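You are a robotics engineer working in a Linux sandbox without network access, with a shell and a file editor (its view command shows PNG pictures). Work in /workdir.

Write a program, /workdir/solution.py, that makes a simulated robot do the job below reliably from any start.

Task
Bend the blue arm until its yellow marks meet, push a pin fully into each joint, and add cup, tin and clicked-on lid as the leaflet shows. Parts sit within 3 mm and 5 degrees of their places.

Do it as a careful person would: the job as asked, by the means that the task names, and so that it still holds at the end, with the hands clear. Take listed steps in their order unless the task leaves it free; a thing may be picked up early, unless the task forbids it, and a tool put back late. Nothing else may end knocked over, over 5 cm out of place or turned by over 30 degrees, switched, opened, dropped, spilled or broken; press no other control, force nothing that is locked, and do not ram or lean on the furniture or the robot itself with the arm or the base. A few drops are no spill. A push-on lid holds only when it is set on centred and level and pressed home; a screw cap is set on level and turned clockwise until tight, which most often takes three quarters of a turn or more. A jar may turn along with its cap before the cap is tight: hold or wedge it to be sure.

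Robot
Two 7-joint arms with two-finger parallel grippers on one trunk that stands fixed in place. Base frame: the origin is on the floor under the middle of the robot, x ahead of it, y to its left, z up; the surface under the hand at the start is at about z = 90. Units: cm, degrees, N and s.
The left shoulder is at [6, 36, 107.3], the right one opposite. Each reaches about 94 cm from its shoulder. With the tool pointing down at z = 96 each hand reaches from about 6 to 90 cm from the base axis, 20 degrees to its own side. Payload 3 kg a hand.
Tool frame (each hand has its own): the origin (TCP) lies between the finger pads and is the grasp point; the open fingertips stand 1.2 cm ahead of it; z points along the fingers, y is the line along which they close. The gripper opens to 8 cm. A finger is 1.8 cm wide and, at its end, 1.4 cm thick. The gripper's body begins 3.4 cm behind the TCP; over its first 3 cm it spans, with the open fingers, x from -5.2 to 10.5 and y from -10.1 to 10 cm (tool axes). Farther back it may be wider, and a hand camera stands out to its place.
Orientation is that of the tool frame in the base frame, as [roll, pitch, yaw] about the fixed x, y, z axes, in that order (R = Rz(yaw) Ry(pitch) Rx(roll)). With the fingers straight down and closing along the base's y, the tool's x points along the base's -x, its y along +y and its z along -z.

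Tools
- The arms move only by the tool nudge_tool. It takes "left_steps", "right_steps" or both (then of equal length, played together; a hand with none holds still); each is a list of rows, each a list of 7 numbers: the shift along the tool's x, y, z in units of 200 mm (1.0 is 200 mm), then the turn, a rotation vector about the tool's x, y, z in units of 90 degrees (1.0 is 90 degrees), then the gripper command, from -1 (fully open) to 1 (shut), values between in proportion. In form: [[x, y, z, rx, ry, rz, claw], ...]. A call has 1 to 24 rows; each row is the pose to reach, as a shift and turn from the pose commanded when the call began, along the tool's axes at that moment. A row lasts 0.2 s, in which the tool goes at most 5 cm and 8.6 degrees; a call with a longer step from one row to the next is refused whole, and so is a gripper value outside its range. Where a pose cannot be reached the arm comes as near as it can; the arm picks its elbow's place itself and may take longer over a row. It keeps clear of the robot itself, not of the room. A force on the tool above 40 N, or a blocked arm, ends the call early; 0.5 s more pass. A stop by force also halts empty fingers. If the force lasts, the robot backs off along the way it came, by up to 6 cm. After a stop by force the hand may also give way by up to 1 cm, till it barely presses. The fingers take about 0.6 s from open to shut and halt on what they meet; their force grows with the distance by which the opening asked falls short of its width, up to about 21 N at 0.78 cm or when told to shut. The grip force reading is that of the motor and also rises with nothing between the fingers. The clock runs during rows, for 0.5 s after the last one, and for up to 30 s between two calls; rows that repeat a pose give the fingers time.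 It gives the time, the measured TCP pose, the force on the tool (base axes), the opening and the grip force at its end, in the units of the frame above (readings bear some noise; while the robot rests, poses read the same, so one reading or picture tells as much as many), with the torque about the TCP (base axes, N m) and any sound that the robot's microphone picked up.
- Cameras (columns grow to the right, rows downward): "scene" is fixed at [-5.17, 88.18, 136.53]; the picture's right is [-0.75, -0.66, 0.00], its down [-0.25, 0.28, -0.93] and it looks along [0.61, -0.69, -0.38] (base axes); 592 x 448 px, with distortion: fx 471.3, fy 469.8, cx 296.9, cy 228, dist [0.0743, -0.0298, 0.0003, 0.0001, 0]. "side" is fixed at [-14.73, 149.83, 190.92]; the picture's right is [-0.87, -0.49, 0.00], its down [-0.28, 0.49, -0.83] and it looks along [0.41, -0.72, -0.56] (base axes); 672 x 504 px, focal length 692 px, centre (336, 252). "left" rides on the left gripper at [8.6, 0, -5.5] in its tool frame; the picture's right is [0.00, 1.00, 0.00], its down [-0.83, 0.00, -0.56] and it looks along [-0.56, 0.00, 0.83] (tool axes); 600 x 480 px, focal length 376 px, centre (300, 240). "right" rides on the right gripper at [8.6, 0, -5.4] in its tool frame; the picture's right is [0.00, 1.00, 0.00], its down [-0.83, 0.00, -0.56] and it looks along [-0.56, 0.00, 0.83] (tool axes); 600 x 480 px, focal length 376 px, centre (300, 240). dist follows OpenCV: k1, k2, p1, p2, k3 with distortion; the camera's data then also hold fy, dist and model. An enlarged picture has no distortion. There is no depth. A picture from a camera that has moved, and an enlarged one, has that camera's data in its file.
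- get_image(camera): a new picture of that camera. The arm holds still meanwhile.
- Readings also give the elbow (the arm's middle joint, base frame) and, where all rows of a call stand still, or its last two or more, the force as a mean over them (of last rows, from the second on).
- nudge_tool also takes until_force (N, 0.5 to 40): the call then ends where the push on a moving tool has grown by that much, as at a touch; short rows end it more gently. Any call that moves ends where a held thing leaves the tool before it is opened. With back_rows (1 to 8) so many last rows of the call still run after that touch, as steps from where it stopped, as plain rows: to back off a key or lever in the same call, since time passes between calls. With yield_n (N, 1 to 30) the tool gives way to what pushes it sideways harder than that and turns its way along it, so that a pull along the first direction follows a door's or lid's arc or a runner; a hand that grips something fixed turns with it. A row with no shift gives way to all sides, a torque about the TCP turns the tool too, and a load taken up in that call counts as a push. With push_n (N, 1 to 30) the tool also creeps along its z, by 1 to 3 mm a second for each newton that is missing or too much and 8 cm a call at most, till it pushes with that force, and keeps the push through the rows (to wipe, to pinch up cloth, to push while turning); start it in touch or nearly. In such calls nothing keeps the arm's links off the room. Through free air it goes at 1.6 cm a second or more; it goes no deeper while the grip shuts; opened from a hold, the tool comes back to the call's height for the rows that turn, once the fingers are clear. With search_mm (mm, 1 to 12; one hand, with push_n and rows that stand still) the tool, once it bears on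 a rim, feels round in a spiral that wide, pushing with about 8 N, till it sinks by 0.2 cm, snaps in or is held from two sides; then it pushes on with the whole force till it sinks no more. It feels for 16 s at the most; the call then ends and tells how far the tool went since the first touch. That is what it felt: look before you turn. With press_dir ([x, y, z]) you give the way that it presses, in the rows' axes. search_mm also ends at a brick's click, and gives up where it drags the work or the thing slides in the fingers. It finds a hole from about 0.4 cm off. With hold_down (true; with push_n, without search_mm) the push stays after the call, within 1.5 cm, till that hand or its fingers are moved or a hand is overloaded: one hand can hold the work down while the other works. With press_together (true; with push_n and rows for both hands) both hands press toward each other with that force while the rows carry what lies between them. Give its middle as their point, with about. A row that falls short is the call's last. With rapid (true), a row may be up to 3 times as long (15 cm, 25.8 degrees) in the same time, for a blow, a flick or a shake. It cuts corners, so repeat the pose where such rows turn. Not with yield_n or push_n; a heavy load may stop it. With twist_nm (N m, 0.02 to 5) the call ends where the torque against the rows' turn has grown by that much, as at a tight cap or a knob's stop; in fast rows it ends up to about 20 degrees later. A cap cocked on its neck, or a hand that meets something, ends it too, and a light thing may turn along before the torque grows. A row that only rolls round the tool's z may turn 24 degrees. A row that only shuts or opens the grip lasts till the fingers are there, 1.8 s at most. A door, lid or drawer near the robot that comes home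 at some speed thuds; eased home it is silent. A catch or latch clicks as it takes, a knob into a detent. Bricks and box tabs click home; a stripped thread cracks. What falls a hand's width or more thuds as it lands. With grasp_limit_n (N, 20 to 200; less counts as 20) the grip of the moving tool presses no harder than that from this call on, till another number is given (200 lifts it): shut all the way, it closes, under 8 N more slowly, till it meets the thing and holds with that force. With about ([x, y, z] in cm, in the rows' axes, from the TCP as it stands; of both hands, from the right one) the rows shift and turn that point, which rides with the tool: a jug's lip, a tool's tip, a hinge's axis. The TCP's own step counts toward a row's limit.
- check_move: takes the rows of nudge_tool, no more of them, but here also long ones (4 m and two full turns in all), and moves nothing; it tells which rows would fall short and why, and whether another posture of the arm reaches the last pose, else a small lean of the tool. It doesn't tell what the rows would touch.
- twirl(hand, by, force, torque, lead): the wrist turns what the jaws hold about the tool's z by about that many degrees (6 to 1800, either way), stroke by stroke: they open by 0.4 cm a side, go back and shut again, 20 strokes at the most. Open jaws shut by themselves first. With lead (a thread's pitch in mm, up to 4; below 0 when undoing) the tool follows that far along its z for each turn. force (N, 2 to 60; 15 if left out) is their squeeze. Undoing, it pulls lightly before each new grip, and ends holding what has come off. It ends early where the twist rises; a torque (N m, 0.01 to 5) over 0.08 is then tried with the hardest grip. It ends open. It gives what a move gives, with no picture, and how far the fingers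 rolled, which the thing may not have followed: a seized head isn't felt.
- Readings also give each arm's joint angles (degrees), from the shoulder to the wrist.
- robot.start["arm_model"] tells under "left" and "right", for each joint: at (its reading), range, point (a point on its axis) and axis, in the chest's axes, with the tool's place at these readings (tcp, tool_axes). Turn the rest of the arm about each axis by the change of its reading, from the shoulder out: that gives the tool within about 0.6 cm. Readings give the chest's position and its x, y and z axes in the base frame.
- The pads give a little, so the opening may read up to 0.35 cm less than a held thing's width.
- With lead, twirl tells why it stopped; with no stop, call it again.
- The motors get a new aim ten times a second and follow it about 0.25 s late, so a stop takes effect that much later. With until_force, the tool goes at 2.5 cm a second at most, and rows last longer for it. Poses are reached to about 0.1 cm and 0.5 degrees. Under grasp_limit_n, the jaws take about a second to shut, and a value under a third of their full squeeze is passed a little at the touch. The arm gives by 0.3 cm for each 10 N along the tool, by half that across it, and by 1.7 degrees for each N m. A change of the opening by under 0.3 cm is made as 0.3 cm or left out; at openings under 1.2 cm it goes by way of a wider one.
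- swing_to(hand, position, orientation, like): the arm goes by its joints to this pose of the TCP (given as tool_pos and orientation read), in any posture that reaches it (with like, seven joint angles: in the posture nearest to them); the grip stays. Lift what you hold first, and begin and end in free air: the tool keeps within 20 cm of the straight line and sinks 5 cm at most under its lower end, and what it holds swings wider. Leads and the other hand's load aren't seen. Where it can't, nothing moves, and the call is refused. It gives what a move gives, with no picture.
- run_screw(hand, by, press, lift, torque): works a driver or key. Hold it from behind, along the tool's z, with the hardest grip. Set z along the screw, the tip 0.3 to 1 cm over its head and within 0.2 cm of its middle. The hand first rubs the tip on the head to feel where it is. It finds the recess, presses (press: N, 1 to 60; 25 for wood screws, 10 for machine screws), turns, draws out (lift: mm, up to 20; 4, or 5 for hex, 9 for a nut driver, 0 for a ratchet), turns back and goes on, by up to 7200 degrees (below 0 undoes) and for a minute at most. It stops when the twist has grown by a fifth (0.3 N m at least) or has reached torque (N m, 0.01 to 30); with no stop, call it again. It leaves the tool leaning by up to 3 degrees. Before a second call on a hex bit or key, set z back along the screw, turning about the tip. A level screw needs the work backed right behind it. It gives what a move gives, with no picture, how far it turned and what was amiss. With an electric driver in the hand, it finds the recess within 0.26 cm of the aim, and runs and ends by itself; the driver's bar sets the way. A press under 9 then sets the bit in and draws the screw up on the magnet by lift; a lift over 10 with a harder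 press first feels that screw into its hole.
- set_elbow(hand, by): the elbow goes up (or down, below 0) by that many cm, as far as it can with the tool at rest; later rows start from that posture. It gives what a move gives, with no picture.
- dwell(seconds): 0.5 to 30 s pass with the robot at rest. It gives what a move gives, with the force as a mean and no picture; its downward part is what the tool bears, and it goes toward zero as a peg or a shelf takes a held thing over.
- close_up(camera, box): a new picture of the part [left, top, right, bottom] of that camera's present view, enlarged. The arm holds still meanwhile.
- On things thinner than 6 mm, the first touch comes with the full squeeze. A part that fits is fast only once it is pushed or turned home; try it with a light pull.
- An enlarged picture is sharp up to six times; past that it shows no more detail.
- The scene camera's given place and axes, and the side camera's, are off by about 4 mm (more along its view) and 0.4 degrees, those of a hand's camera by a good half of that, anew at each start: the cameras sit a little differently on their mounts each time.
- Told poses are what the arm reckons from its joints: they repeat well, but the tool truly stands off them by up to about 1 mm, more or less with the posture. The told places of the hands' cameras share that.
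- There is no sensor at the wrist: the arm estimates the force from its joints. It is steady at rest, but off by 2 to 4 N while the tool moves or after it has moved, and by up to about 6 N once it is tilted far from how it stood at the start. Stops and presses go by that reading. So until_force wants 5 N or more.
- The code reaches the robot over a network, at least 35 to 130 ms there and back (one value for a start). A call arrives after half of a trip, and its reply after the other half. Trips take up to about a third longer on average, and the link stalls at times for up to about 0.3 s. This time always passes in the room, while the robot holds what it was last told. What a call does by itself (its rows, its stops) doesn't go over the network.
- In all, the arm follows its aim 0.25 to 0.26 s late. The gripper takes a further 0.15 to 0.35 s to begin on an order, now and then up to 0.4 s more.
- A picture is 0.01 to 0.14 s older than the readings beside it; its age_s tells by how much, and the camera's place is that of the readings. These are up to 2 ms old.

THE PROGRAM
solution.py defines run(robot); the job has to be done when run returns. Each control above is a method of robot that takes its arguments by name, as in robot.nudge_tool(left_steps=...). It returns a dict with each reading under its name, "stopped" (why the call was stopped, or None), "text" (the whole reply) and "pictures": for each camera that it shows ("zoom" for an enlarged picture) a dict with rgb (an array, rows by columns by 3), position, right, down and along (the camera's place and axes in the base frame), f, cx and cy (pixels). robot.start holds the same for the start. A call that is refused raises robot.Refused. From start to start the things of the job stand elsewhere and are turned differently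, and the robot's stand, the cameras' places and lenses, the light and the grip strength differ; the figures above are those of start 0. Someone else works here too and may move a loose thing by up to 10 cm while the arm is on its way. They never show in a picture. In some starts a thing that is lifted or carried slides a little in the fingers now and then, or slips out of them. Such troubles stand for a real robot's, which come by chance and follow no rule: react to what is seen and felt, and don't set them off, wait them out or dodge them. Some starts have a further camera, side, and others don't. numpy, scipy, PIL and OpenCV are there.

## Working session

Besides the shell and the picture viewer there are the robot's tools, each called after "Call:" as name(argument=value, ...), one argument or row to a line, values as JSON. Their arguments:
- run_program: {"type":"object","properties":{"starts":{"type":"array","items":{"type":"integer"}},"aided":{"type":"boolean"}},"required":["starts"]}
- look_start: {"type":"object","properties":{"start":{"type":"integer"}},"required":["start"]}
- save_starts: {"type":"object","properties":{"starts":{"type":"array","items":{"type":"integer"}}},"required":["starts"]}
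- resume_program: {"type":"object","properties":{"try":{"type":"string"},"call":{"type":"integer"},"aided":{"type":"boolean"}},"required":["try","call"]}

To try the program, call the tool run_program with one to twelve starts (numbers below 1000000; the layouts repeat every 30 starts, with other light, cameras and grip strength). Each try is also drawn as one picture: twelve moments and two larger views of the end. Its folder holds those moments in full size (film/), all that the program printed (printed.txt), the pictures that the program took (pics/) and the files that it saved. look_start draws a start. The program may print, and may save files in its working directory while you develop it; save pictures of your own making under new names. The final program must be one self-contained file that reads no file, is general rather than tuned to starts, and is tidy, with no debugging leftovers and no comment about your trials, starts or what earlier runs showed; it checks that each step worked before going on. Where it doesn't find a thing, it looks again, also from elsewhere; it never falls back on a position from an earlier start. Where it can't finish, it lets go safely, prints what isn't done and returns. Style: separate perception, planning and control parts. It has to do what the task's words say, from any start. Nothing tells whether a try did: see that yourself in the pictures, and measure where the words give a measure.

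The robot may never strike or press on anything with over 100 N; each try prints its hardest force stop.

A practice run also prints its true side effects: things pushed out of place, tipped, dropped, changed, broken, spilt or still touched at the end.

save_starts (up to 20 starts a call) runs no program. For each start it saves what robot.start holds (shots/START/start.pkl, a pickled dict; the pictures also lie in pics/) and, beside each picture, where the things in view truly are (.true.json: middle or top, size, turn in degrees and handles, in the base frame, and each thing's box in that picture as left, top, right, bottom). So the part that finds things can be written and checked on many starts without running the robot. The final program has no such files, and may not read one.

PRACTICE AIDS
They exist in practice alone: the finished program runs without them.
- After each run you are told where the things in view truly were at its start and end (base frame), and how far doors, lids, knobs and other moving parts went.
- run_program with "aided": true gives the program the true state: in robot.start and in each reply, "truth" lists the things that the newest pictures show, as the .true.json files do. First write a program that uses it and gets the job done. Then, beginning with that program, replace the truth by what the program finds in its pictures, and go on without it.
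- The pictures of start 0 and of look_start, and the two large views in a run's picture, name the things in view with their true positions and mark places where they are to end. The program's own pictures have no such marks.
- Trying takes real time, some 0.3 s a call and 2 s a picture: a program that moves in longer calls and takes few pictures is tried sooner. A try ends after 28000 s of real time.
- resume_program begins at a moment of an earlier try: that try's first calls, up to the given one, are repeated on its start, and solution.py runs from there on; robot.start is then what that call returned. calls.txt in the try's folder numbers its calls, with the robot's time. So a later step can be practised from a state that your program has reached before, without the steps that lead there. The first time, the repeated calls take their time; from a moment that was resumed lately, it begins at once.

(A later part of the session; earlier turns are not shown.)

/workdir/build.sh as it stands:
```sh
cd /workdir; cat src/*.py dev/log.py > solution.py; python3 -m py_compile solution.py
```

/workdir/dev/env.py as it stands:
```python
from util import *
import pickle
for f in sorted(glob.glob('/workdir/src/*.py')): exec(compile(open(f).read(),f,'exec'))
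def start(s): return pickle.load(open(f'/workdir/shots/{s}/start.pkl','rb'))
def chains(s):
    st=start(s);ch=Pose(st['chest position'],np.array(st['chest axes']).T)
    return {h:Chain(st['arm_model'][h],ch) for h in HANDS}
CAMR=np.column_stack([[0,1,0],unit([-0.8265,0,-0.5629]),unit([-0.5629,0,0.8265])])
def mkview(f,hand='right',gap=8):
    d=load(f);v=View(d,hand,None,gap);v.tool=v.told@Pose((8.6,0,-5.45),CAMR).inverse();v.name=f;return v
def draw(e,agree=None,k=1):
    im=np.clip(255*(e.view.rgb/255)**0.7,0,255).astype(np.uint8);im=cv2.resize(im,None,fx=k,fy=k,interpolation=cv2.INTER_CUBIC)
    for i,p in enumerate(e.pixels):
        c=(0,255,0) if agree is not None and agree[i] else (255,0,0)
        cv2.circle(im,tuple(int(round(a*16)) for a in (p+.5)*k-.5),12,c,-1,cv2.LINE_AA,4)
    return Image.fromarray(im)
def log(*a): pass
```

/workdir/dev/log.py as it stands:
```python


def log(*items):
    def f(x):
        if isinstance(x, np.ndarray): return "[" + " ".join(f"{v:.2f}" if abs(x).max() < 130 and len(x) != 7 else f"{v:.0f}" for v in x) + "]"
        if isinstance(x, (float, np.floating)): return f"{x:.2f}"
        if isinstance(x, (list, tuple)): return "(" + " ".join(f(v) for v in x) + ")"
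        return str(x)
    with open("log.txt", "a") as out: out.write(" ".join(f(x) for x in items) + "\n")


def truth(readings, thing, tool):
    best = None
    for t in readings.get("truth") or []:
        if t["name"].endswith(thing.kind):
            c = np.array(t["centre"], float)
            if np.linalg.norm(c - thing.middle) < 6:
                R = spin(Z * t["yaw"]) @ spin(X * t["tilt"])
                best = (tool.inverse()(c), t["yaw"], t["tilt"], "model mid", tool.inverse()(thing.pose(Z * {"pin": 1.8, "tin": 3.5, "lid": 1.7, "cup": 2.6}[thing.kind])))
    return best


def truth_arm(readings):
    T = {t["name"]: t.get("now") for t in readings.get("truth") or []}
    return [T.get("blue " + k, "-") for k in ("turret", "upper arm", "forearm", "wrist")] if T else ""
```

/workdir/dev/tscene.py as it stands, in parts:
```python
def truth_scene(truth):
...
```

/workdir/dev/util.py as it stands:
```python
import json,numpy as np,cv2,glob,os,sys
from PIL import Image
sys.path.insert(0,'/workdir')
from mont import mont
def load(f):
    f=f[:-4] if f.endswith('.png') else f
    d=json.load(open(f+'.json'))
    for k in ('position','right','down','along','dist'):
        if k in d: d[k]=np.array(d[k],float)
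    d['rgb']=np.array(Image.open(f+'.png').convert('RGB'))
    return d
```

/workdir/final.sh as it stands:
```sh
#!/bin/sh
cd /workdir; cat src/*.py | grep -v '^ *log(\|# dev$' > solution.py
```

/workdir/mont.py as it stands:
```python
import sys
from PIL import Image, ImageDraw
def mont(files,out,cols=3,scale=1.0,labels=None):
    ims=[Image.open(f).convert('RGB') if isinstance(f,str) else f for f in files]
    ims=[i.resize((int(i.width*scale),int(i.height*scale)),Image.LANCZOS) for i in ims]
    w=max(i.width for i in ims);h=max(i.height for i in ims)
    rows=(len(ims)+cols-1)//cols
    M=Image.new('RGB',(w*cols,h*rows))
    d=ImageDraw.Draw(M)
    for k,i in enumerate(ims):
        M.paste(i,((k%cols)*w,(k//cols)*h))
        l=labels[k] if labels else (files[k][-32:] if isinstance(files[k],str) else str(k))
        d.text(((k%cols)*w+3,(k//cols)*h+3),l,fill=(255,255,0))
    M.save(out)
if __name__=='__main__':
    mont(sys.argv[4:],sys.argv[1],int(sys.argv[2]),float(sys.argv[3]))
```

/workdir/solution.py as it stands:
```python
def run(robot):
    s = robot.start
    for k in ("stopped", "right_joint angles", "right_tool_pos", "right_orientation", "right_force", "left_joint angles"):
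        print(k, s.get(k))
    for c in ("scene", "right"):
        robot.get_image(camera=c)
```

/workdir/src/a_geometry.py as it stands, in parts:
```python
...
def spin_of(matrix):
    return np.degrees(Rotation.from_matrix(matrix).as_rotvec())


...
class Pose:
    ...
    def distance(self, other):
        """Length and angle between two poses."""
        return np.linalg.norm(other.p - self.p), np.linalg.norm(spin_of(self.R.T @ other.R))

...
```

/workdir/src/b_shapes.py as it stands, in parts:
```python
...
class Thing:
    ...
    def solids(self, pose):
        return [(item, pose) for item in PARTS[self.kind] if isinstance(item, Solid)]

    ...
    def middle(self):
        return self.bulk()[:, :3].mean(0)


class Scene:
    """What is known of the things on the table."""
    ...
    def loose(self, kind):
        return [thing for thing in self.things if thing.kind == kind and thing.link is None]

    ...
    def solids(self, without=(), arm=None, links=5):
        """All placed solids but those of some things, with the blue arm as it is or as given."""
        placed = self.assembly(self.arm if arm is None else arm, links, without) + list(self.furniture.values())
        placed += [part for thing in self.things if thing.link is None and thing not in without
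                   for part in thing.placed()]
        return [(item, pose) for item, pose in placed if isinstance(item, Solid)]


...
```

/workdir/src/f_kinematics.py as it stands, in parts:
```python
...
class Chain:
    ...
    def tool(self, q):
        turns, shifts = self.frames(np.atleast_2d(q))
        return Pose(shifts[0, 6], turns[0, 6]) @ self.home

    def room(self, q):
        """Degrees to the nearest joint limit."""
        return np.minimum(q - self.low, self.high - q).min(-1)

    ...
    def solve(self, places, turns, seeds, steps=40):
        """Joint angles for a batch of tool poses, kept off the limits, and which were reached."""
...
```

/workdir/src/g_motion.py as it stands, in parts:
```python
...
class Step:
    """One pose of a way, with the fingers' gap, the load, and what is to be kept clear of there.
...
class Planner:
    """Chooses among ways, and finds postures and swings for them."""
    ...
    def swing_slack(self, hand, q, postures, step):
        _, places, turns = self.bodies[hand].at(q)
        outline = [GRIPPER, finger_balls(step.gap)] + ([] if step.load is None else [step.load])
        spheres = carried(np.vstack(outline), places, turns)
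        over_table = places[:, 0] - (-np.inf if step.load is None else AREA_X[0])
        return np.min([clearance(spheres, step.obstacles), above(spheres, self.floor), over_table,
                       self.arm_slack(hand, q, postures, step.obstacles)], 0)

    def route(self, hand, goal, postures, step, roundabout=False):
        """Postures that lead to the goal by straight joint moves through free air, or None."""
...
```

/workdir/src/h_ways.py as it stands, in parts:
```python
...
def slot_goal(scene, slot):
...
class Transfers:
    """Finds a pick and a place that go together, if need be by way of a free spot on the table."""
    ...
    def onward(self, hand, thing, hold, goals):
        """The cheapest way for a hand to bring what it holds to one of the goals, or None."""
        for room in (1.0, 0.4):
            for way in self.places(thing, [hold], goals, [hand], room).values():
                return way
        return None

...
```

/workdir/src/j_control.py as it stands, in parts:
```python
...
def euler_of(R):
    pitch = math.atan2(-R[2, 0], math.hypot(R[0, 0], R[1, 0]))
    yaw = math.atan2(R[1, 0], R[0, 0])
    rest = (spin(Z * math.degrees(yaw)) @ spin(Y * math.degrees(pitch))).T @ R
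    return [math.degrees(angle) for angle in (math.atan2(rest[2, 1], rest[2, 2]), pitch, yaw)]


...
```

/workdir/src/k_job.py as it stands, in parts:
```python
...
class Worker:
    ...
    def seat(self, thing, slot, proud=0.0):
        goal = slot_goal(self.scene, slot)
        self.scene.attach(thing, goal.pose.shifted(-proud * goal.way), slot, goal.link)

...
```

```bash
cd /workdir; sh final.sh; cd dev; cat > sw4.py <<'E'
from env import *
np.set_printoptions(linewidth=200,suppress=True,precision=0)
rng=np.random.default_rng(0)
for s,arm,a,b,g in ((135,(58.7,18.5),vec(63.5, 5.8, -13.4, 123.9, -18.6, 56.8, 94.1),vec(47.6, 31.4, 7.3, 81.4, -12.6, 85.1, -5.1),vec(71,53,-5,59,-70,91,-67)),
                  (137,(58.7,-1.6),vec(-51,-51,92,113,39,70,78),vec(-88.8, -30.4, 123.0, 97.4, 20.5, 89.9, -14.3),vec(-73,-45,120,101,-40,72,-64))):
    P=Planner(start(s));ch=P.chains['right']
    sc=Scene();sc.arm=vec(*arm,90,-.1,.4,.08,.17,.13)
    left=vec(-9.6, -40.2, -12.0, 120.5, -7.9, 98.9, -20.1);st=Step(None,1.6,sc.solids())
    sl=lambda q:P.swing_slack('right',np.atleast_2d(q),{'left':left},st)
    A,B,G=ch.tool(a),ch.tool(b),ch.tool(g)
    w=spin_of(A.R.T@G.R);u=spin_of(A.R.T@B.R)
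    print('start',A.p,'stop',B.p,'goal',G.p,'turn to goal',w,'to stop',u,'slack at stop %.1f direct %.1f'%(sl(b)[0],sl(np.linspace(a,g,40)).min()))
    for t in np.arange(1,3.01,.2):
        v=a+t*(b-a)
        if ch.room(v)<0: break
        T=ch.tool(v);n=300
        q=np.clip(v+rng.normal(size=(n,7))*35,ch.low+5,ch.high-5)
        for _ in range(3): q,ok=ch.solve(np.tile(T.p,(n,1)),np.tile(T.R,(n,1,1)),q,8)
        q=q[ok];q=q[np.argsort(abs(q-v).max(1))][::3]
        S=np.array([sl(np.linspace(a,x,25))[3:].min() for x in q]);i=np.argmax(S>2.9) if (S>2.9).any() else S.argmax()
        print('t %.1f'%t,v,T.p,'slack %.1f'%sl(v)[0],'| best',q[i],'off %.0f line slack %.1f'%(abs(q[i]-v).max(),S[i]))
E
python3 sw4.py
```

```text
start [43.  2. 99.] stop [ 47.  14. 101.] goal [ 52.  25. 105.] turn to goal [  88.  -11. -153.] to stop [  2.  15. -97.] slack at stop -1.1 direct -0.2
t 1.0 [ 48.  31.   7.  81. -13.  85.  -5.] [ 47.  14. 101.] slack -1.1 | best [ 29.  35.  33.  81. -25.  88.   2.] off 26 line slack -1.1
t 1.2 [ 44.  37.  11.  73. -11.  91. -25.] [ 48.  15. 101.] slack -2.8 | best [ 32.  40.  30.  72. -22.  93. -19.] off 19 line slack -2.8
t 1.4 [ 41.  42.  16.  64. -10.  96. -45.] [ 48.  16. 101.] slack -3.4 | best [ 24.  49.  47.  63. -30. 101. -35.] off 31 line slack -3.4
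t 1.6 [ 38.  47.  20.  56.  -9. 102. -65.] [ 49.  16. 102.] slack -1.9 | best [ 24.  54.  49.  55. -29. 106. -56.] off 29 line slack -1.9
t 1.8 [ 35.  52.  24.  47.  -8. 108. -84.] [ 51.  15. 102.] slack -2.7 | best [ 30.  54.  35.  47. -16. 109. -81.] off 11 line slack -2.7
t 2.0 [  32.   57.   28.   39.   -7.  113. -104.] [ 52.  14. 103.] slack -4.7 | best [  36.   70.   45.   15.  -25.  125. -103.] off 24 line slack -4.7
t 2.2 [  29.   62.   32.   30.   -5.  119. -124.] [ 54.  11. 103.] slack -4.8 | best [  47.   64.  -35.   25.   48.  126. -136.] off 67 line slack -4.8
t 2.4 [  25.   67.   36.   22.   -4.  125. -144.] [ 56.   8. 104.] slack -3.4 | best [  41.   64.  -29.   25.   49.  128. -155.] off 66 line slack -4.4
t 2.6 [  22.   72.   40.   13.   -3.  130. -164.] [ 58.   4. 104.] slack -3.5 | best [  31.   71.  -27.   14.   57.  133. -171.] off 68 line slack -4.0
start [ 41.   9. 102.] stop [ 46.   3. 102.] goal [ 53.   6. 105.] turn to goal [-90.   5. 150.] to stop [  8.  29. -95.] slack at stop -0.3 direct 3.6
t 1.0 [-89. -30. 123.  97.  20.  90. -14.] [ 46.   3. 102.] slack -0.3 | best [-111.  -21.  151.   98.    8.   87.   -5.] off 28 line slack -0.3
t 1.2 [-96. -26. 129.  94.  17.  94. -33.] [ 48.   1. 105.] slack -2.1 | best [-87. -35. 114.  94.  25.  97. -39.] off 15 line slack -2.1
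t 1.4 [-104.  -22.  135.   91.   13.   98.  -51.] [ 49.  -1. 108.] slack -1.4 | best [-12.  31.  64.  91. -20. 100. -25.] off 92 line slack -1.4
t 1.6 [-111.  -18.  142.   88.    9.  102.  -70.] [ 50.  -3. 113.] slack -0.4 | best [-15.  28.  65.  88. -18. 104. -47.] off 96 line slack -0.4
t 1.8 [-119.  -14.  148.   85.    6.  106.  -88.] [ 51.  -6. 117.] slack -0.3 | best [-23.  28.  73.  84. -20. 109. -66.] off 96 line slack -0.3
t 2.0 [-127.  -10.  154.   82.    2.  110. -107.] [ 52. -10. 123.] slack 3.0 | best [-31.  41.  94.  79. -33. 120. -77.] off 95 line slack 3.0
t 2.2 [-134.   -6.  160.   79.   -2.  114. -125.] [ 51. -14. 128.] slack 4.0 | best [ -39.   27.   89.   77.  -24.  119. -105.] off 95 line slack 4.0
```

```bash
cd /workdir; sh build.sh; cat >> solution.py <<'E'

def run(robot):
    np.set_printoptions(linewidth=200, suppress=True, precision=1)
    print([k for k in robot.start])
    import pickle
    st = pickle.load(open("/workdir/shots/137/start.pkl", "rb")) if "arm_model" not in robot.start else robot.start
    ch = Planner(st).chains["right"]
    a = np.array(robot.start["right_joint angles"]); g = vec(-73, -45, 120, 101, -40, 72, -64)
    T = ch.tool(g); t0 = robot.dwell(seconds=0.5)["t"]
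    r = robot.swing_to(hand="right", position=T.p.tolist(), orientation=euler_of(T.R), like=g.tolist())
    print(a, r["right_joint angles"], r["t"] - t0, r["stopped"])
E
```

```text
(no output)
```

Call:
resume_program(
  try="039_start47",
  call=84,
)

```text
start 47: the program ran to its end; ended at 200 s after 2 calls; force stops 0; side effects: arm pin turret is still touched; picture: runs/045_start47/film.png
truly, at the start (base frame, cm): red locking pin middle [42.3, 7.1, 90.8], turned -140.0 degrees; red locking pin middle [66.3, 12.4, 90.8], turned 5.0 degrees; red locking pin middle [65.2, 18.9, 90.8], turned -80.0 degrees; red locking pin middle [43.4, -2.4, 90.8], turned -159.0 degrees; small shaker tin middle [64.1, -50.8, 93.5], turned 128.0 degrees; small orange cup middle [57.9, -32.9, 92.6], turned -5.0 degrees; small shaker lid middle [38.5, -32.7, 91.7], turned -55.0 degrees; blue upper arm middle [60.6, -7.6, 105.8], turned to 30.0 degrees (shut -30.0, open 45.0); blue turret middle [59.0, -1.2, 96.9], turned to 30.0 degrees (shut -45.0, open 60.0); pin holder middle [55.0, 21.0, 92.0], turned -90.0 degrees; blue wrist middle [70.9, -25.6, 105.1], turned to 45.0 degrees (shut -45.0, open 75.0); leaflet middle [83.3, 26.9, 103.3], turned -92.0 degrees; blue forearm middle [69.1, -17.6, 108.7], turned to -60.0 degrees (shut -90.0, open 15.0)
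truly, at the end (base frame, cm): red locking pin middle [53.4, 5.2, 103.0], turned 43.0 degrees; red locking pin middle [66.3, 12.4, 90.8], turned 5.0 degrees; red locking pin middle [65.2, 18.9, 90.8], turned -80.0 degrees; red locking pin middle [43.4, -2.4, 90.8], turned -159.0 degrees; small shaker tin middle [64.1, -50.8, 93.5], turned 128.0 degrees; small orange cup middle [57.9, -32.9, 92.6], turned -5.0 degrees; small shaker lid middle [38.5, -32.7, 91.7], turned -55.0 degrees; blue upper arm middle [57.3, -4.4, 108.3], turned to 0.2 degrees (shut -30.0, open 45.0); blue turret middle [59.1, -1.5, 96.9], turned to 0.6 degrees (shut -45.0, open 60.0); blue forearm middle [59.7, -11.4, 111.0], turned to -0.3 degrees (shut -90.0, open 15.0); pin holder middle [55.0, 21.0, 92.0], turned -90.0 degrees; blue wrist middle [57.4, -16.8, 105.0], turned to 0.7 degrees (shut -45.0, open 75.0); leaflet middle [83.3, 26.9, 103.3], turned -92.0 degrees
truly, parts that move: blue upper arm turns from -30 (shut) to 45 (open) degrees: 30 at the start, 0.1 to 30 on the way, 0.2 at the end; blue turret turns from -45 (shut) to 60 (open) degrees: 30 at the start, 0.2 to 30.3 on the way, 0.6 at the end; blue wrist turns from -45 (shut) to 75 (open) degrees: 45 at the start, 0.7 to 45 on the way, 0.7 at the end; blue forearm turns from -90 (shut) to 15 (open) degrees: -60 at the start, -60 to -0.3 on the way, -0.3 at the end
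['stopped', 'text', 't', 'left_tool_pos', 'left_orientation', 'left_force', 'left_ft_torque', 'left_finger_gap', 'left_grip_force', 'left_joint angles', 'left_elbow', 'right_tool_pos', 'right_orientation', 'right_force', 'right_ft_torque', 'right_finger_gap', 'right_grip_force', 'right_joint angles', 'right_elbow', 'chest position', 'chest axes', '2.91 times; it has an f, cx and cy of its own', 'pictures', 'arm_model']
[-50.8 -50.2  92.4 113.8  38.2  69.2  76.3] [-72.7, -45.6, 119.4, 100.9, -39.4, 72.0, -64.5] 4.799999999999983 None
```

```bash
cd /workdir; sh final.sh; cd dev; cat > sw5.py <<'E'
from env import *
np.set_printoptions(linewidth=200,suppress=True,precision=1)
for s,arm,a,b,g in ((135,(58.7,18.5),vec(63.5, 5.8, -13.4, 123.9, -18.6, 56.8, 94.1),vec(47.6, 31.4, 7.3, 81.4, -12.6, 85.1, -5.1),vec(71,53,-5,59,-70,91,-67)),
                  (137,(58.7,-1.6),vec(-50.8,-50.2,92.4,113.8,38.2,69.2,76.3),vec(-88.8, -30.4, 123.0, 97.4, 20.5, 89.9, -14.3),vec(-73,-45,120,101,-40,72,-64))):
    P=Planner(start(s));ch=P.chains['right'];B=ch.tool(b);print('stop',B.p,B.z)
    for t in np.linspace(0,1,11):
        T=ch.tool(a+t*(g-a));print('%.1f'%t,T.p,T.z,np.array(T.distance(B)))
    for t in np.linspace(0,1,6):
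        T=ch.tool(a+t*(b-a));print('   to stop %.1f'%t,T.p,T.z)
E
python3 sw5.py; python3 ../mont.py /tmp/m.png 2 1 $(ls ../runs/044_start47/pics/*.png)
```

```text
stop [ 47.1  13.6 100.7] [-0.  -0.3 -0.9]
0.0 [43.2  2.  98.9] [ 0.2 -0.2 -1. ] [12.3 98.1]
0.1 [45.   4.3 99.4] [ 0.2 -0.3 -0.9] [ 9.7 79.9]
0.2 [46.6  6.6 99.9] [ 0.3 -0.4 -0.9] [ 7.1 63.2]
0.3 [ 48.1   9.  100.4] [ 0.4 -0.4 -0.8] [ 4.7 49.4]
0.4 [ 49.4  11.5 101. ] [ 0.5 -0.4 -0.8] [ 3.2 40.9]
0.5 [ 50.5  14.  101.5] [ 0.6 -0.5 -0.7] [ 3.5 40.4]
0.6 [ 51.4  16.4 102.1] [ 0.6 -0.5 -0.6] [ 5.3 47.4]
0.7 [ 52.   18.8 102.7] [ 0.7 -0.5 -0.5] [ 7.4 58.6]
0.8 [ 52.3  21.1 103.4] [ 0.8 -0.5 -0.4] [ 9.5 71.4]
0.9 [ 52.4  23.3 104.1] [ 0.8 -0.5 -0.3] [11.5 84.6]
1.0 [ 52.1  25.2 104.7] [ 0.8 -0.5 -0.2] [13.3 97.4]
   to stop 0.0 [43.2  2.  98.9] [ 0.2 -0.2 -1. ]
   to stop 0.2 [44.5  4.7 99.7] [ 0.2 -0.3 -0.9]
   to stop 0.4 [ 45.4   7.3 100.1] [ 0.1 -0.3 -0.9]
   to stop 0.6 [ 46.1   9.7 100.4] [ 0.1 -0.3 -0.9]
   to stop 0.8 [ 46.6  11.8 100.6] [ 0.  -0.3 -0.9]
   to stop 1.0 [ 47.1  13.6 100.7] [-0.  -0.3 -0.9]
stop [ 46.3   2.6 101.9] [-0.3 -0.3 -0.9]
0.0 [ 41.1   8.5 101.4] [ 0.2 -0.2 -1. ] [ 7.8 98. ]
0.1 [ 42.1   7.2 100.8] [ 0.2 -0.3 -0.9] [ 6.3 83.2]
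0.2 [ 43.2   6.1 100.5] [ 0.2 -0.4 -0.9] [ 4.9 69.6]
0.3 [ 44.3   5.2 100.4] [ 0.3 -0.5 -0.8] [ 3.6 58.1]
0.4 [ 45.4   4.5 100.5] [ 0.3 -0.6 -0.7] [ 2.5 50.5]
0.5 [ 46.6   4.  100.9] [ 0.4 -0.6 -0.7] [ 1.8 48.6]
0.6 [ 47.9   3.8 101.4] [ 0.4 -0.7 -0.6] [ 2.1 53.1]
0.7 [ 49.2   3.9 102.1] [ 0.5 -0.7 -0.5] [ 3.2 62.4]
0.8 [ 50.4   4.3 102.9] [ 0.6 -0.7 -0.4] [ 4.6 74.6]
0.9 [ 51.7   4.9 103.8] [ 0.6 -0.7 -0.3] [ 6.1 88.4]
1.0 [ 52.8   5.8 104.8] [ 0.7 -0.7 -0.2] [  7.8 102.8]
   to stop 0.0 [ 41.1   8.5 101.4] [ 0.2 -0.2 -1. ]
   to stop 0.2 [42.2  7.2 99.5] [ 0.  -0.2 -1. ]
   to stop 0.4 [43.1  6.1 98.6] [-0.1 -0.3 -1. ]
   to stop 0.6 [44.1  5.  98.7] [-0.2 -0.3 -0.9]
   to stop 0.8 [45.1  3.9 99.9] [-0.2 -0.3 -0.9]
   to stop 1.0 [ 46.3   2.6 101.9] [-0.3 -0.3 -0.9]
```

View /tmp/m.png

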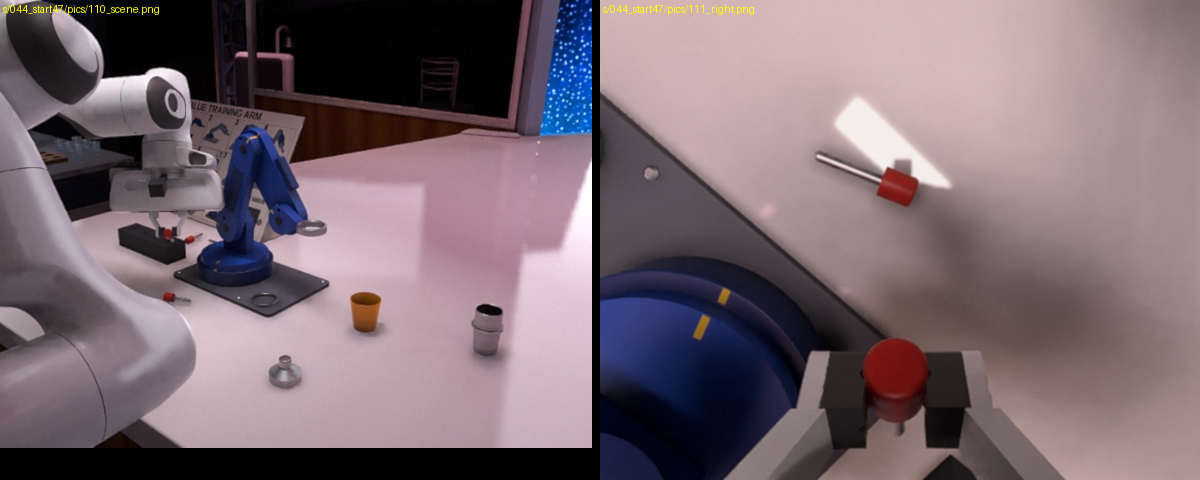

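```bash
cd /workdir/dev; cat > sw6.py <<'E'
from env import *
np.set_printoptions(linewidth=220,suppress=True,precision=0)
P=Planner(start(135));ch=P.chains['right']
D=[d for d in pickle.load(open('/workdir/runs/043_start45/swings.pkl','rb')) if d[2] is not None]
R=[]
for a,b,c,t,text in D:
    m=abs(c-a).max();pl=P.bodies['right'].at(np.linspace(a,c,21))
    turn=sum(np.linalg.norm(spin_of(pl[2][i].T@pl[2][i+1])) for i in range(20))
    L=np.linalg.norm(np.diff(pl[1],axis=0),axis=1).sum()
    R.append((t-m/45,m,L,turn,np.linalg.norm(ch.tool(c).p-ch.tool(b).p),abs(c-a).argmax()))
R=np.array(R)
print(np.histogram(R[:,0],np.arange(.5,2.2,.1)))
for i in np.argsort(R[:,0])[::-1][:36]: print('%.2f m%.0f L%.0f turn%.0f err%.2f j%d'%tuple(R[i]),D[i][0],D[i][2])
E
python3 sw6.py
```

```text
(array([ 0,  0, 27, 59, 35,  7,  3,  4,  1,  1, 12,  8,  2,  0,  0,  0]), array([0., 1., 1., 1., 1., 1., 1., 1., 1., 1., 1., 2., 2., 2., 2., 2., 2.]))
1.73 m39 L18 turn42 err0.06 j0 [ 14. -26. -29.  92. -13. 132.  86.] [ 53. -29. -58.  89.   8. 109.  83.]
1.71 m27 L27 turn41 err0.08 j2 [ 62. -34. -88.  74. -14.  67.  72.] [  67.  -39. -115.   78.  -11.   54.   94.]
1.70 m32 L49 turn30 err0.18 j0 [ 96. -14. -54.  84.  10.  62.  56.] [ 64. -23. -65.  97.   0.  68.  42.]
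1.69 m23 L42 turn47 err0.07 j2 [  90.   40. -114.   90.   41.   82. -100.] [ 112.   28.  -92.   82.   41.   78. -102.]
1.67 m33 L34 turn65 err0.18 j0 [-67. -21.  82.  73. -12. 133.  14.] [-100.  -16.   76.   88.  -32.  146.   19.]
1.66 m24 L22 turn41 err0.10 j2 [ 15. -28.  -5.  85.  -0. 142.  73.] [ 14. -26. -29.  92. -13. 132.  86.]
1.66 m24 L17 turn24 err0.04 j1 [ 46.  -8. -98.  70.  30.  78.  43.] [  55.  -32. -104.   68.   22.   89.   19.]
1.65 m83 L56 turn124 err0.05 j6 [ 79.  16. -76.  70.  22.  83. -51.] [ 117.   -9.  -54.   97.   50.   64. -134.]
1.64 m25 L9 turn26 err0.10 j2 [ 112.   28.  -92.   82.   41.   78. -102.] [  88.   24.  -66.   74.   55.   63. -122.]
1.61 m90 L46 turn78 err0.06 j6 [-100.  -16.   76.   88.  -32.  146.   19.] [-69. -23. 103.  71. -17. 137. 109.]
1.59 m27 L17 turn39 err0.19 j6 [  67.  -39. -115.   78.  -11.   54.   94.] [  78.  -44. -108.   73.  -13.   57.   67.]
1.59 m18 L40 turn52 err0.19 j5 [ -22.   26.  101.  101.  -62.   19. -154.] [ -34.   32.   88.   92.  -52.   37. -141.]
1.59 m32 L13 turn35 err0.02 j6 [ 53. -41. -66.  73. -30.  98.  37.] [ 61. -42. -75.  80. -16.  79.  69.]
1.58 m46 L18 turn52 err0.06 j6 [  67.  -62. -115.   65.    5.   44.  109.] [ 64. -68. -99.  79.   5.  50.  64.]
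1.56 m15 L11 turn18 err0.03 j4 [  14.   16.  -45.   60.    7.   78. -153.] [   9.   18.  -39.   47.   22.   81. -154.]
1.56 m15 L9 turn7 err0.05 j2 [  21.  -20.  -58.  107.  -43.   14. -118.] [  34.  -21.  -73.   97.  -39.   22. -124.]
1.56 m38 L13 turn46 err0.09 j6 [ 53. -29. -58.  89.   8. 109.  83.] [ 80. -25. -74.  85.  11. 103.  45.]
1.54 m21 L6 turn37 err0.18 j6 [  79.   14.  -64.   76.   59.   68. -126.] [  77.    4.  -62.   88.   68.   76. -106.]
1.54 m48 L76 turn52 err0.11 j6 [ 76.   5. -96.  70.   8.  92. -17.] [108.   3. -58.  69.  29.  88.  30.]
1.54 m25 L40 turn61 err0.23 j6 [100.  13. -61.  66.  30.  78. -76.] [ 79.  16. -76.  70.  22.  83. -51.]
1.52 m17 L11 turn24 err0.02 j6 [  78.  -44. -108.   73.  -13.   57.   67.] [  72.  -52. -108.   78.  -16.   49.   84.]
1.51 m17 L8 turn24 err0.08 j6 [108.   3. -58.  69.  29.  88.  30.] [116.   8. -66.  69.  31. 100.  13.]
1.46 m11 L13 turn9 err0.10 j6 [ 73.  -4. -51.  99.  36.  49. -91.] [  66.   -0.  -56.   97.   43.   48. -102.]
1.38 m42 L48 turn60 err0.04 j2 [ -49.    7.  140.   99.  -88.   87. -179.] [ -61.    1.   98.   96.  -66.   64. -148.]
1.29 m41 L32 turn53 err0.07 j5 [-54.   9. -13. 112.  98.  42. -87.] [-90.   0.  25.  94.  77.  83. -84.]
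1.22 m49 L23 turn25 err0.06 j2 [-106.   -6.   72.   74.   58.  148. -156.] [ -66.  -43.   23.  107.   26.  151. -191.]
1.21 m63 L41 turn28 err0.11 j2 [ -34.   14.  -45.   80.   33.   78. -166.] [ -53.    8.   17.   87.   20.   40. -148.]
1.20 m58 L75 turn95 err0.13 j2 [ 77. -35. -43. 102.  54. 109.  98.] [  66.  -39. -101.   64.   43.   98.  107.]
1.14 m57 L82 turn72 err0.09 j4 [  72.    1.  -45.   89.   13.   46. -133.] [  21.  -20.  -58.  107.  -43.   14. -118.]
1.12 m35 L17 turn54 err0.07 j0 [ -66.  -43.   23.  107.   26.  151. -191.] [ -31.  -39.   26.  100.   25.  117. -196.]
1.11 m54 L20 turn53 err0.03 j4 [ 62.   9.  -1.  75. -44.  76. 109.] [ 96. -14. -54.  84.  10.  62.  56.]
1.09 m140 L14 turn152 err0.13 j6 [ 16.  16. -25.  59.  14.  59. -37.] [  20.   27.  -36.   56.   -5.   72. -177.]
1.08 m23 L11 turn54 err0.17 j4 [  39.   26.  -53.   57.  -10.   56. -158.] [  32.   11.  -31.   71.   13.   54. -136.]
1.06 m47 L62 turn57 err0.17 j1 [  34.  -21.  -73.   97.  -39.   22. -124.] [  39.   26.  -53.   57.  -10.   56. -158.]
1.03 m44 L48 turn79 err0.12 j0 [ 117.   -9.  -54.   97.   50.   64. -134.] [ 73.  -4. -51.  99.  36.  49. -91.]
1.01 m13 L18 turn16 err0.12 j1 [-30. -17. -23. 118.  46.   4. -62.] [-36.  -4. -20. 123.  58.  -2. -72.]
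```

```bash
cd /workdir; sed -n '/^class Thing/,$p' src/b_shapes.py | head -130; grep -n "class Scene" src/*.py; cat dev/tscene.py | head -40
```

```text
class Thing:
    """A part. One that fills a slot rides on a link of the blue arm."""

    def __init__(self, kind, pose):
        self.kind, self.pose = kind, pose
        self.slot = self.link = self.seat = None
        self.sure = True

    def placed(self, pose=None):
        return [(item, pose or self.pose) for item in PARTS[self.kind]]

    def solids(self, pose):
        return [(item, pose) for item in PARTS[self.kind] if isinstance(item, Solid)]

    def skin(self):
        return corners_of(self.placed())[::5]

    def bulk(self):
        return np.array([(*self.pose(Z * z), radius) for z, radius in BULK[self.kind]])

    @property
    def middle(self):
        return self.bulk()[:, :3].mean(0)


class Scene:
    """What is known of the things on the table."""

    def __init__(self):
        self.arm = None
        self.things = []
        self.furniture = {}

    def loose(self, kind):
        return [thing for thing in self.things if thing.kind == kind and thing.link is None]

    def riders(self):
        return [thing for thing in self.things if thing.link is not None]

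    def filler(self, slot):
        return next((thing for thing in self.things if thing.slot == slot), None)

    def attach(self, thing, pose, slot, link):
        thing.pose, thing.slot, thing.link = pose, slot, link
        thing.seat = link_poses(self.arm)[link].inverse() @ pose

    def lose(self, thing, guess):
        thing.pose, thing.slot, thing.link, thing.sure = guess, None, None, False

    def set_arm(self, values):
        self.arm = np.array(values, float)
        for thing in self.riders():
            thing.pose = link_poses(self.arm)[thing.link] @ thing.seat

    def floor_at(self, spot):
        """The height of the table, or of the blue arm's plate, under a spot."""
        x, y, _ = link_poses(self.arm)[0].inverse()(spot)
        return TABLE + PLATE_TOP * (PLATE[0] < x < PLATE[1] and PLATE[2] < y < PLATE[3])

    def assembly(self, arm, links=5, without=()):
        """The first links of the blue arm with the parts that ride on them, for given values."""
        frames = link_poses(arm)
        return blue_arm(arm, links) + [part for thing in self.riders() if thing.link < links and thing not in without
                                       for part in thing.placed(frames[thing.link] @ thing.seat)]

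    def solids(self, without=(), arm=None, links=5):
        """All placed solids but those of some things, with the blue arm as it is or as given."""
        placed = self.assembly(self.arm if arm is None else arm, links, without) + list(self.furniture.values())
        placed += [part for thing in self.things if thing.link is None and thing not in without
                   for part in thing.placed()]
        return [(item, pose) for item, pose in placed if isinstance(item, Solid)]


# Where a hand's camera is meant to sit in the tool's frame.
CAMERA = Pose((8.6, 0, -5.45), axes(vec(-0.563, 0, 0.826), Y))
# A finger's pad in the tool's x and z: the centre and radius of its rounded corners, and where it begins.
PAD_CORNER, PAD_ROUND, PAD_BACK, PAD_THICKNESS = vec(0.41, 0, 0.73), 0.47, -0.55, 1.42


def fingertip(way):
    """The point of the shut fingers that leads when they move along a direction in the tool's frame."""
    return PAD_CORNER * (np.sign(way[0].round(3)), 0, 1) + PAD_ROUND * unit(way * (1, 0, 1))


def finger_solids(gap, margin=0.0):
    """The two fingers in the tool's frame."""
    x, _, z = PAD_CORNER
    pad = rounded([(side * u, v, radius + margin) for side in (1, -1)
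                   for u, v, radius in ((x, z, PAD_ROUND), (x + PAD_ROUND - 0.02, PAD_BACK + 0.02, 0.02))], 24)
    solids = []
    for sign in (1, -1):
        def section(half, inner, outer, z):
            span = sorted((sign * (gap / 2 + inner - margin), sign * (gap / 2 + outer + margin)))
            return at_z(rectangle(-half - margin, half + margin, *span), z)
        faces = [np.insert(pad, 1, sign * (gap / 2 + y), 1) for y in (-margin / 3, PAD_THICKNESS + margin)]
        solids += [Solid(faces, METAL),
                   Solid([section(1.0, 0.8, 1.6, PAD_BACK + 0.1), section(1.1, 1.0, 2.8, -2.4)]),
                   Solid([section(1.1, 1.0, 2.8, -2.4), section(1.1, 1.0, 2.8, -3.6)])]
    return solids
src/b_shapes.py:159:class Scene:
def truth_scene(truth):
    sc=Scene();T={}
    for t in truth:
        n=t['name'];c=np.array(t['centre'],float)
        T[n]=t
        if 'pin holder' in n: sc.furniture['holder']=(HOLDER,Pose(c-2*Z,spin(Z*t['yaw'])))
        elif 'leaflet' in n:
            R=spin(Z*(t['yaw']+90));sc.furniture['leaflet']=(LEAFLET,Pose(vec(c[0],c[1],90)-R@X*9.6,R))
        elif 'locking pin' in n:
            u=heading(t['yaw']+90);sc.things.append(Thing('pin',frame_on(c-1.8*u,u)))
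        else:
            for k in ('tin','lid','cup'):
                if n.endswith(k): sc.things.append(Thing(k,frame_on(vec(c[0],c[1],90),Z)))
    p=T['blue turret']['pivot']
    sc.arm=vec(p[0],p[1],90,0,*[T['blue '+k]['now'] for k in ('turret','upper arm','forearm','wrist')])
    return sc
```

```bash
cd /workdir/dev; cat > sw7.py <<'E'
from env import *
exec(open('tscene.py').read())
np.set_printoptions(linewidth=200,suppress=True,precision=0)
for s,a,b,at in ((135,vec(67,9,-7,116,-17,56,101),vec(47.6, 31.4, 7.3, 81.4, -12.6, 85.1, -5.1),(39.3,11.4)),
                  (137,vec(-50.8,-50.2,92.4,113.8,38.2,69.2,76.3),vec(-88.8, -30.4, 123.0, 97.4, 20.5, 89.9, -14.3),(42.3,7.1))):
    st=start(s);P=Planner(st);ch=P.chains['right'];B=ch.tool(b)
    sc=truth_scene(st['truth'] if 'truth' in st else json.load(open(f'/workdir/shots/{s}/pics/000_scene.true.json'))['things']);sc.arm[4:]=(.4,.1,.1,.1)
    pin=min(sc.loose('pin'),key=lambda t:np.linalg.norm(t.middle[:2]-at))
    hold=min([h for h in HOLDS['pin'] if h.fitting],key=lambda h:np.linalg.norm(h.seat.z-vec(-.97,0,.26)))
    pin.pose=ch.tool(a)@hold.seat
    post={'right':a,'left':vec(-9.6, -40.2, -12.0, 120.5, -7.9, 98.9, -20.1)}
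    T=Transfers(P,sc,lambda h:post)
    for k in range(12):
        way=T.onward('right',pin,hold,[slot_goal(sc,'turret pin')]);step=way.steps[0]
        r=[a]+P.route('right',way.joints,post,step)
        L=np.vstack([np.linspace(x,y,30) for x,y in zip(r,r[1:])]);S=P.swing_slack('right',L,post,step)
        d=min((ch.tool(q).distance(B) for q in L),key=lambda d:d[0]+d[1]/4)
        print(way.choice,*r[1:],'slack %.1f ends %.1f %.1f nearest %.1f cm %.0f deg'%(S.min(),S[0],S[-1],*d))
E
python3 sw7.py
```

```text
(210, 1, 1.0) [ 73.  52.  -8.  60. -67.  89. -67.] slack 3.0 ends 4.0 3.5 nearest 4.8 cm 40 deg
(210, 1, 1.0) [ 73.  52.  -8.  60. -67.  89. -67.] slack 3.0 ends 4.0 3.5 nearest 4.8 cm 40 deg
(210, 1, 1.0) [ 71.  52.  -4.  60. -70.  91. -67.] slack 3.4 ends 4.0 3.5 nearest 5.1 cm 40 deg
(210, 1, 1.0) [ 55.  55.  26.  59. -92. 102. -66.] slack 3.0 ends 4.0 3.5 nearest 7.4 cm 42 deg
(210, 1, 1.0) [ 70.  52.  -2.  60. -71.  91. -67.] slack 3.4 ends 4.0 3.5 nearest 5.3 cm 40 deg
(210, 1, 1.0) [ 60.  53.  16.  59. -84.  98. -66.] slack 3.5 ends 4.0 3.5 nearest 6.7 cm 41 deg
(210, 1, 1.0) [ 56.  54.  23.  59. -90. 101. -66.] slack 3.4 ends 4.0 3.5 nearest 7.4 cm 41 deg
(210, 1, 1.0) [ 64.  52.   8.  60. -78.  95. -66.] slack 3.5 ends 4.0 3.5 nearest 6.1 cm 41 deg
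(210, 1, 1.0) [ 60.  53.  15.  59. -84.  97. -66.] slack 3.5 ends 4.0 3.5 nearest 6.7 cm 41 deg
(210, 1, 1.0) [ 61.  53.  14.  59. -83.  97. -66.] slack 3.5 ends 4.0 3.5 nearest 6.6 cm 41 deg
(210, 1, 1.0) [ 58.  54.  19.  59. -87.  99. -66.] slack 3.5 ends 4.0 3.5 nearest 7.0 cm 41 deg
(210, 1, 1.0) [ 57.  54.  21.  59. -88. 100. -66.] slack 3.5 ends 4.0 3.5 nearest 7.2 cm 41 deg
(225, 1, 1.0) [-71. -46. 118. 101. -37.  70. -65.] slack 3.6 ends 4.0 4.0 nearest 2.1 cm 48 deg
(225, 1, 1.0) [-70. -47. 116. 101. -35.  70. -66.] slack 3.6 ends 4.0 4.0 nearest 2.1 cm 48 deg
(225, 1, 1.0) [-72. -45. 119. 101. -39.  71. -65.] slack 3.5 ends 4.0 4.0 nearest 2.0 cm 48 deg
(210, 1, 1.0) [-63. -38. 112. 116. -52.  55. -60.] slack 3.3 ends 4.0 3.5 nearest 0.2 cm 53 deg
(225, 1, 1.0) [-70. -48. 115. 102. -34.  69. -67.] slack 3.6 ends 4.0 4.0 nearest 2.1 cm 48 deg
(225, 1, 1.0) [-11.  -8.  66. 106. -23.  88.  14.] [ 30.  34.  39.  97. -83. 107. -48.] slack 3.6 ends 4.0 4.0 nearest 17.2 cm 42 deg
(210, 1, 1.0) [-62. -38. 112. 116. -52.  55. -60.] slack 3.3 ends 4.0 3.5 nearest 0.3 cm 53 deg
(225, 1, 1.0) [-69. -50. 114. 102. -32.  68. -68.] slack 3.5 ends 4.0 4.0 nearest 2.2 cm 49 deg
(225, 1, 1.0) [-51. -47.  97.  93.  24.  66.  46.] [-76. -40. 126. 101. -44.  74. -62.] slack 4.0 ends 4.0 4.0 nearest 10.2 cm 59 deg
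(210, 1, 1.0) [-62. -39. 110. 116. -50.  54. -61.] slack 3.4 ends 4.0 3.5 nearest 0.4 cm 53 deg
(210, 1, 1.0) [-59. -43. 107. 116. -46.  51. -63.] slack 3.4 ends 4.0 3.5 nearest 0.9 cm 54 deg
(225, 1, 1.0) [-71. -46. 118. 101. -37.  71. -65.] slack 3.6 ends 4.0 4.0 nearest 2.1 cm 48 deg
```

```bash
cd /workdir; sh build.sh; cat >> solution.py <<'E'

def run(robot):
    np.set_printoptions(linewidth=200, suppress=True, precision=0)
    ch = Planner(robot.start).chains["right"]
    a = np.array(robot.start["right_joint angles"])
    G = [vec(55,55,26,59,-92,102,-66), vec(51.6,57,32.5,58.5,-97.7,104.7,-65.8), vec(48.3,59.1,39.9,58.7,-103.6,107.6,-66.3)] if a[0] > 0 else \
        [vec(-71,-46,118,101,-37,70,-65), vec(-62,-38,112,116,-52,55,-60), vec(-69,-50,114,102,-32,68,-68), vec(-59,-43,107,116,-46,51,-63)]
    def go(q):
        T = ch.tool(q); t0 = robot.dwell(seconds=0.5)["t"]
        r = robot.swing_to(hand="right", position=T.p.tolist(), orientation=euler_of(T.R), like=q.tolist())
        return np.array(r["right_joint angles"]), r["t"] - t0, r["stopped"]
    for k, g in enumerate(G * 3):
        c, t, stopped = go(g)
        print(g, c, "%.1f s, extra %.2f" % (t, t - abs(c - a).max() / 45), bool(stopped))
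        if stopped: return
        for s in (0.75, 0.5, 0.25, 0): 
            if go(a + s * (g - a))[2]: return print("stopped on the way back")
E
```

```text
(no output)
```

Call:
resume_program(
  try="039_start47",
  call=84,
)

```text
start 47: the program ran to its end; ended at 216 s after 12 calls; force stops 1, the hardest at 40 N; side effects: arm pin turret is still touched; picture: runs/046_start47/film.png
truly, at the start (base frame, cm): red locking pin middle [42.3, 7.1, 90.8], turned -140.0 degrees; red locking pin middle [66.3, 12.4, 90.8], turned 5.0 degrees; red locking pin middle [65.2, 18.9, 90.8], turned -80.0 degrees; red locking pin middle [43.4, -2.4, 90.8], turned -159.0 degrees; small shaker tin middle [64.1, -50.8, 93.5], turned 128.0 degrees; small orange cup middle [57.9, -32.9, 92.6], turned -5.0 degrees; small shaker lid middle [38.5, -32.7, 91.7], turned -55.0 degrees; blue upper arm middle [60.6, -7.6, 105.8], turned to 30.0 degrees (shut -30.0, open 45.0); blue turret middle [59.0, -1.2, 96.9], turned to 30.0 degrees (shut -45.0, open 60.0); pin holder middle [55.0, 21.0, 92.0], turned -90.0 degrees; blue wrist middle [70.9, -25.6, 105.1], turned to 45.0 degrees (shut -45.0, open 75.0); leaflet middle [83.3, 26.9, 103.3], turned -92.0 degrees; blue forearm middle [69.1, -17.6, 108.7], turned to -60.0 degrees (shut -90.0, open 15.0)
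truly, at the end (base frame, cm): red locking pin middle [47.1, 3.4, 100.3], turned -52.0 degrees; red locking pin middle [66.3, 12.4, 90.8], turned 5.0 degrees; red locking pin middle [65.2, 18.9, 90.8], turned -80.0 degrees; red locking pin middle [43.4, -2.4, 90.8], turned -159.0 degrees; small shaker tin middle [64.1, -50.8, 93.5], turned 128.0 degrees; small orange cup middle [57.9, -32.9, 92.6], turned -5.0 degrees; small shaker lid middle [38.5, -32.7, 91.7], turned -55.0 degrees; blue turret middle [59.1, -1.5, 96.9], turned to 0.6 degrees (shut -45.0, open 60.0); blue upper arm middle [57.3, -4.4, 108.3], turned to 0.1 degrees (shut -30.0, open 45.0); blue forearm middle [59.7, -11.4, 111.0], turned to -0.3 degrees (shut -90.0, open 15.0); pin holder middle [55.0, 21.0, 92.0], turned -90.0 degrees; blue wrist middle [57.4, -16.8, 105.0], turned to 0.7 degrees (shut -45.0, open 75.0); leaflet middle [83.3, 26.9, 103.3], turned -92.0 degrees
truly, parts that move: blue upper arm turns from -30 (shut) to 45 (open) degrees: 30 at the start, 0.1 to 30 on the way, 0.1 at the end; blue turret turns from -45 (shut) to 60 (open) degrees: 30 at the start, 0.6 to 30 on the way, 0.6 at the end; blue wrist turns from -45 (shut) to 75 (open) degrees: 45 at the start, 0.7 to 45 on the way, 0.7 at the end; blue forearm turns from -90 (shut) to 15 (open) degrees: -60 at the start, -60 to -0.3 on the way, -0.3 at the end
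[-71. -46. 118. 101. -37.  70. -65.] [-70. -47. 117. 101. -35.  70. -66.] 4.7 s, extra 1.54 False
[-62. -38. 112. 116. -52.  55. -60.] [-88. -30. 122.  98.  23.  89. -12.] 3.1 s, extra 1.13 True
```

Call:
resume_program(
  try="039_start45",
  call=83,
)

```text
start 45: the program ran to its end; ended at 193 s after 2 calls; force stops 1, the hardest at 40 N; side effects: arm pin wrist is still touched; picture: runs/047_start45/film.png
truly, at the start (base frame, cm): red locking pin middle [71.7, 24.4, 90.8], turned -173.0 degrees; red locking pin middle [40.2, 34.3, 90.8], turned 22.0 degrees; red locking pin middle [47.9, 37.0, 90.8], turned 10.0 degrees; red locking pin middle [39.3, 11.4, 90.8], turned -120.0 degrees; small shaker tin middle [56.8, -15.8, 93.5], turned 58.0 degrees; small orange cup middle [57.3, -24.8, 92.6], turned 54.0 degrees; small shaker lid middle [43.0, -17.4, 91.7], turned 171.0 degrees; blue wrist middle [70.9, -5.6, 105.1], turned to 45.0 degrees (shut -45.0, open 75.0); blue forearm middle [69.1, 2.4, 108.7], turned to -60.0 degrees (shut -90.0, open 15.0); blue upper arm middle [60.6, 12.4, 105.8], turned to 30.0 degrees (shut -30.0, open 45.0); blue turret middle [59.0, 18.8, 96.9], turned to 30.0 degrees (shut -45.0, open 60.0); pin holder middle [55.0, 41.0, 92.0], turned -90.0 degrees
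truly, at the end (base frame, cm): red locking pin middle [71.7, 24.4, 90.8], turned -173.0 degrees; red locking pin middle [40.2, 34.3, 90.8], turned 22.0 degrees; red locking pin middle [47.9, 37.0, 90.8], turned 10.0 degrees; red locking pin middle [47.8, 14.0, 98.8], turned -34.0 degrees; small shaker tin middle [56.8, -15.8, 93.5], turned 58.0 degrees; small orange cup middle [57.3, -24.8, 92.6], turned 54.0 degrees; small shaker lid middle [43.0, -17.4, 91.7], turned 171.0 degrees; blue upper arm middle [57.5, 15.8, 108.3], turned to -1.7 degrees (shut -30.0, open 45.0); blue turret middle [59.1, 18.5, 96.9], turned to 4.7 degrees (shut -45.0, open 60.0); blue wrist middle [58.5, 3.3, 105.4], turned to 0.3 degrees (shut -45.0, open 75.0); blue forearm middle [60.4, 9.1, 111.3], turned to 0.1 degrees (shut -90.0, open 15.0); pin holder middle [55.0, 41.0, 92.0], turned -90.0 degrees
truly, parts that move: blue wrist turns from -45 (shut) to 75 (open) degrees: 45 at the start, 0.3 to 45 on the way, 0.3 at the end; blue forearm turns from -90 (shut) to 15 (open) degrees: -60 at the start, -60 to 0.1 on the way, 0.1 at the end; blue upper arm turns from -30 (shut) to 45 (open) degrees: 30 at the start, -1.7 to 30 on the way, -1.7 at the end; blue turret turns from -45 (shut) to 60 (open) degrees: 30 at the start, 0.7 to 30 on the way, 4.7 at the end
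[ 55.  55.  26.  59. -92. 102. -66.] [ 47.  29.   6.  85. -10.  82.  -0.] 3.1 s, extra 1.00 True
```

```bash
cd /workdir; sh final.sh; ls runs/045_start47/film runs/046_start47/film runs/047_start45/film | tr '\n' ' '; cat runs/046_start47/calls.txt | tail -13 | tr '\n' ';'
```

```text
runs/045_start47/film: 00_0s.png 01_12s.png 02_23s.png 03_66s.png 04_78s.png 05_91s.png 06_104s.png 07_118s.png 08_132s.png 09_162s.png 10_188s.png 11_200s.png  runs/046_start47/film: 00_193s.png 01_193s.png 02_204s.png 03_204s.png 04_204s.png 05_204s.png 06_216s.png 07_216s.png 08_216s.png 09_216s.png 10_216s.png 11_216s.png  runs/047_start45/film: 00_183s.png 01_183s.png 02_183s.png 03_193s.png 04_193s.png 05_193s.png 06_193s.png 07_193s.png 08_193s.png 09_193s.png 10_193s.png 11_193s.png 84 194.1 s close_up;85 195.3 s dwell;86 200.0 s swing_to;87 201.2 s dwell;88 202.8 s swing_to;89 203.9 s dwell;90 205.6 s swing_to;91 206.8 s dwell;92 208.4 s swing_to;93 209.6 s dwell;94 211.2 s swing_to;95 212.4 s dwell;96 215.5 s swing_to;
```

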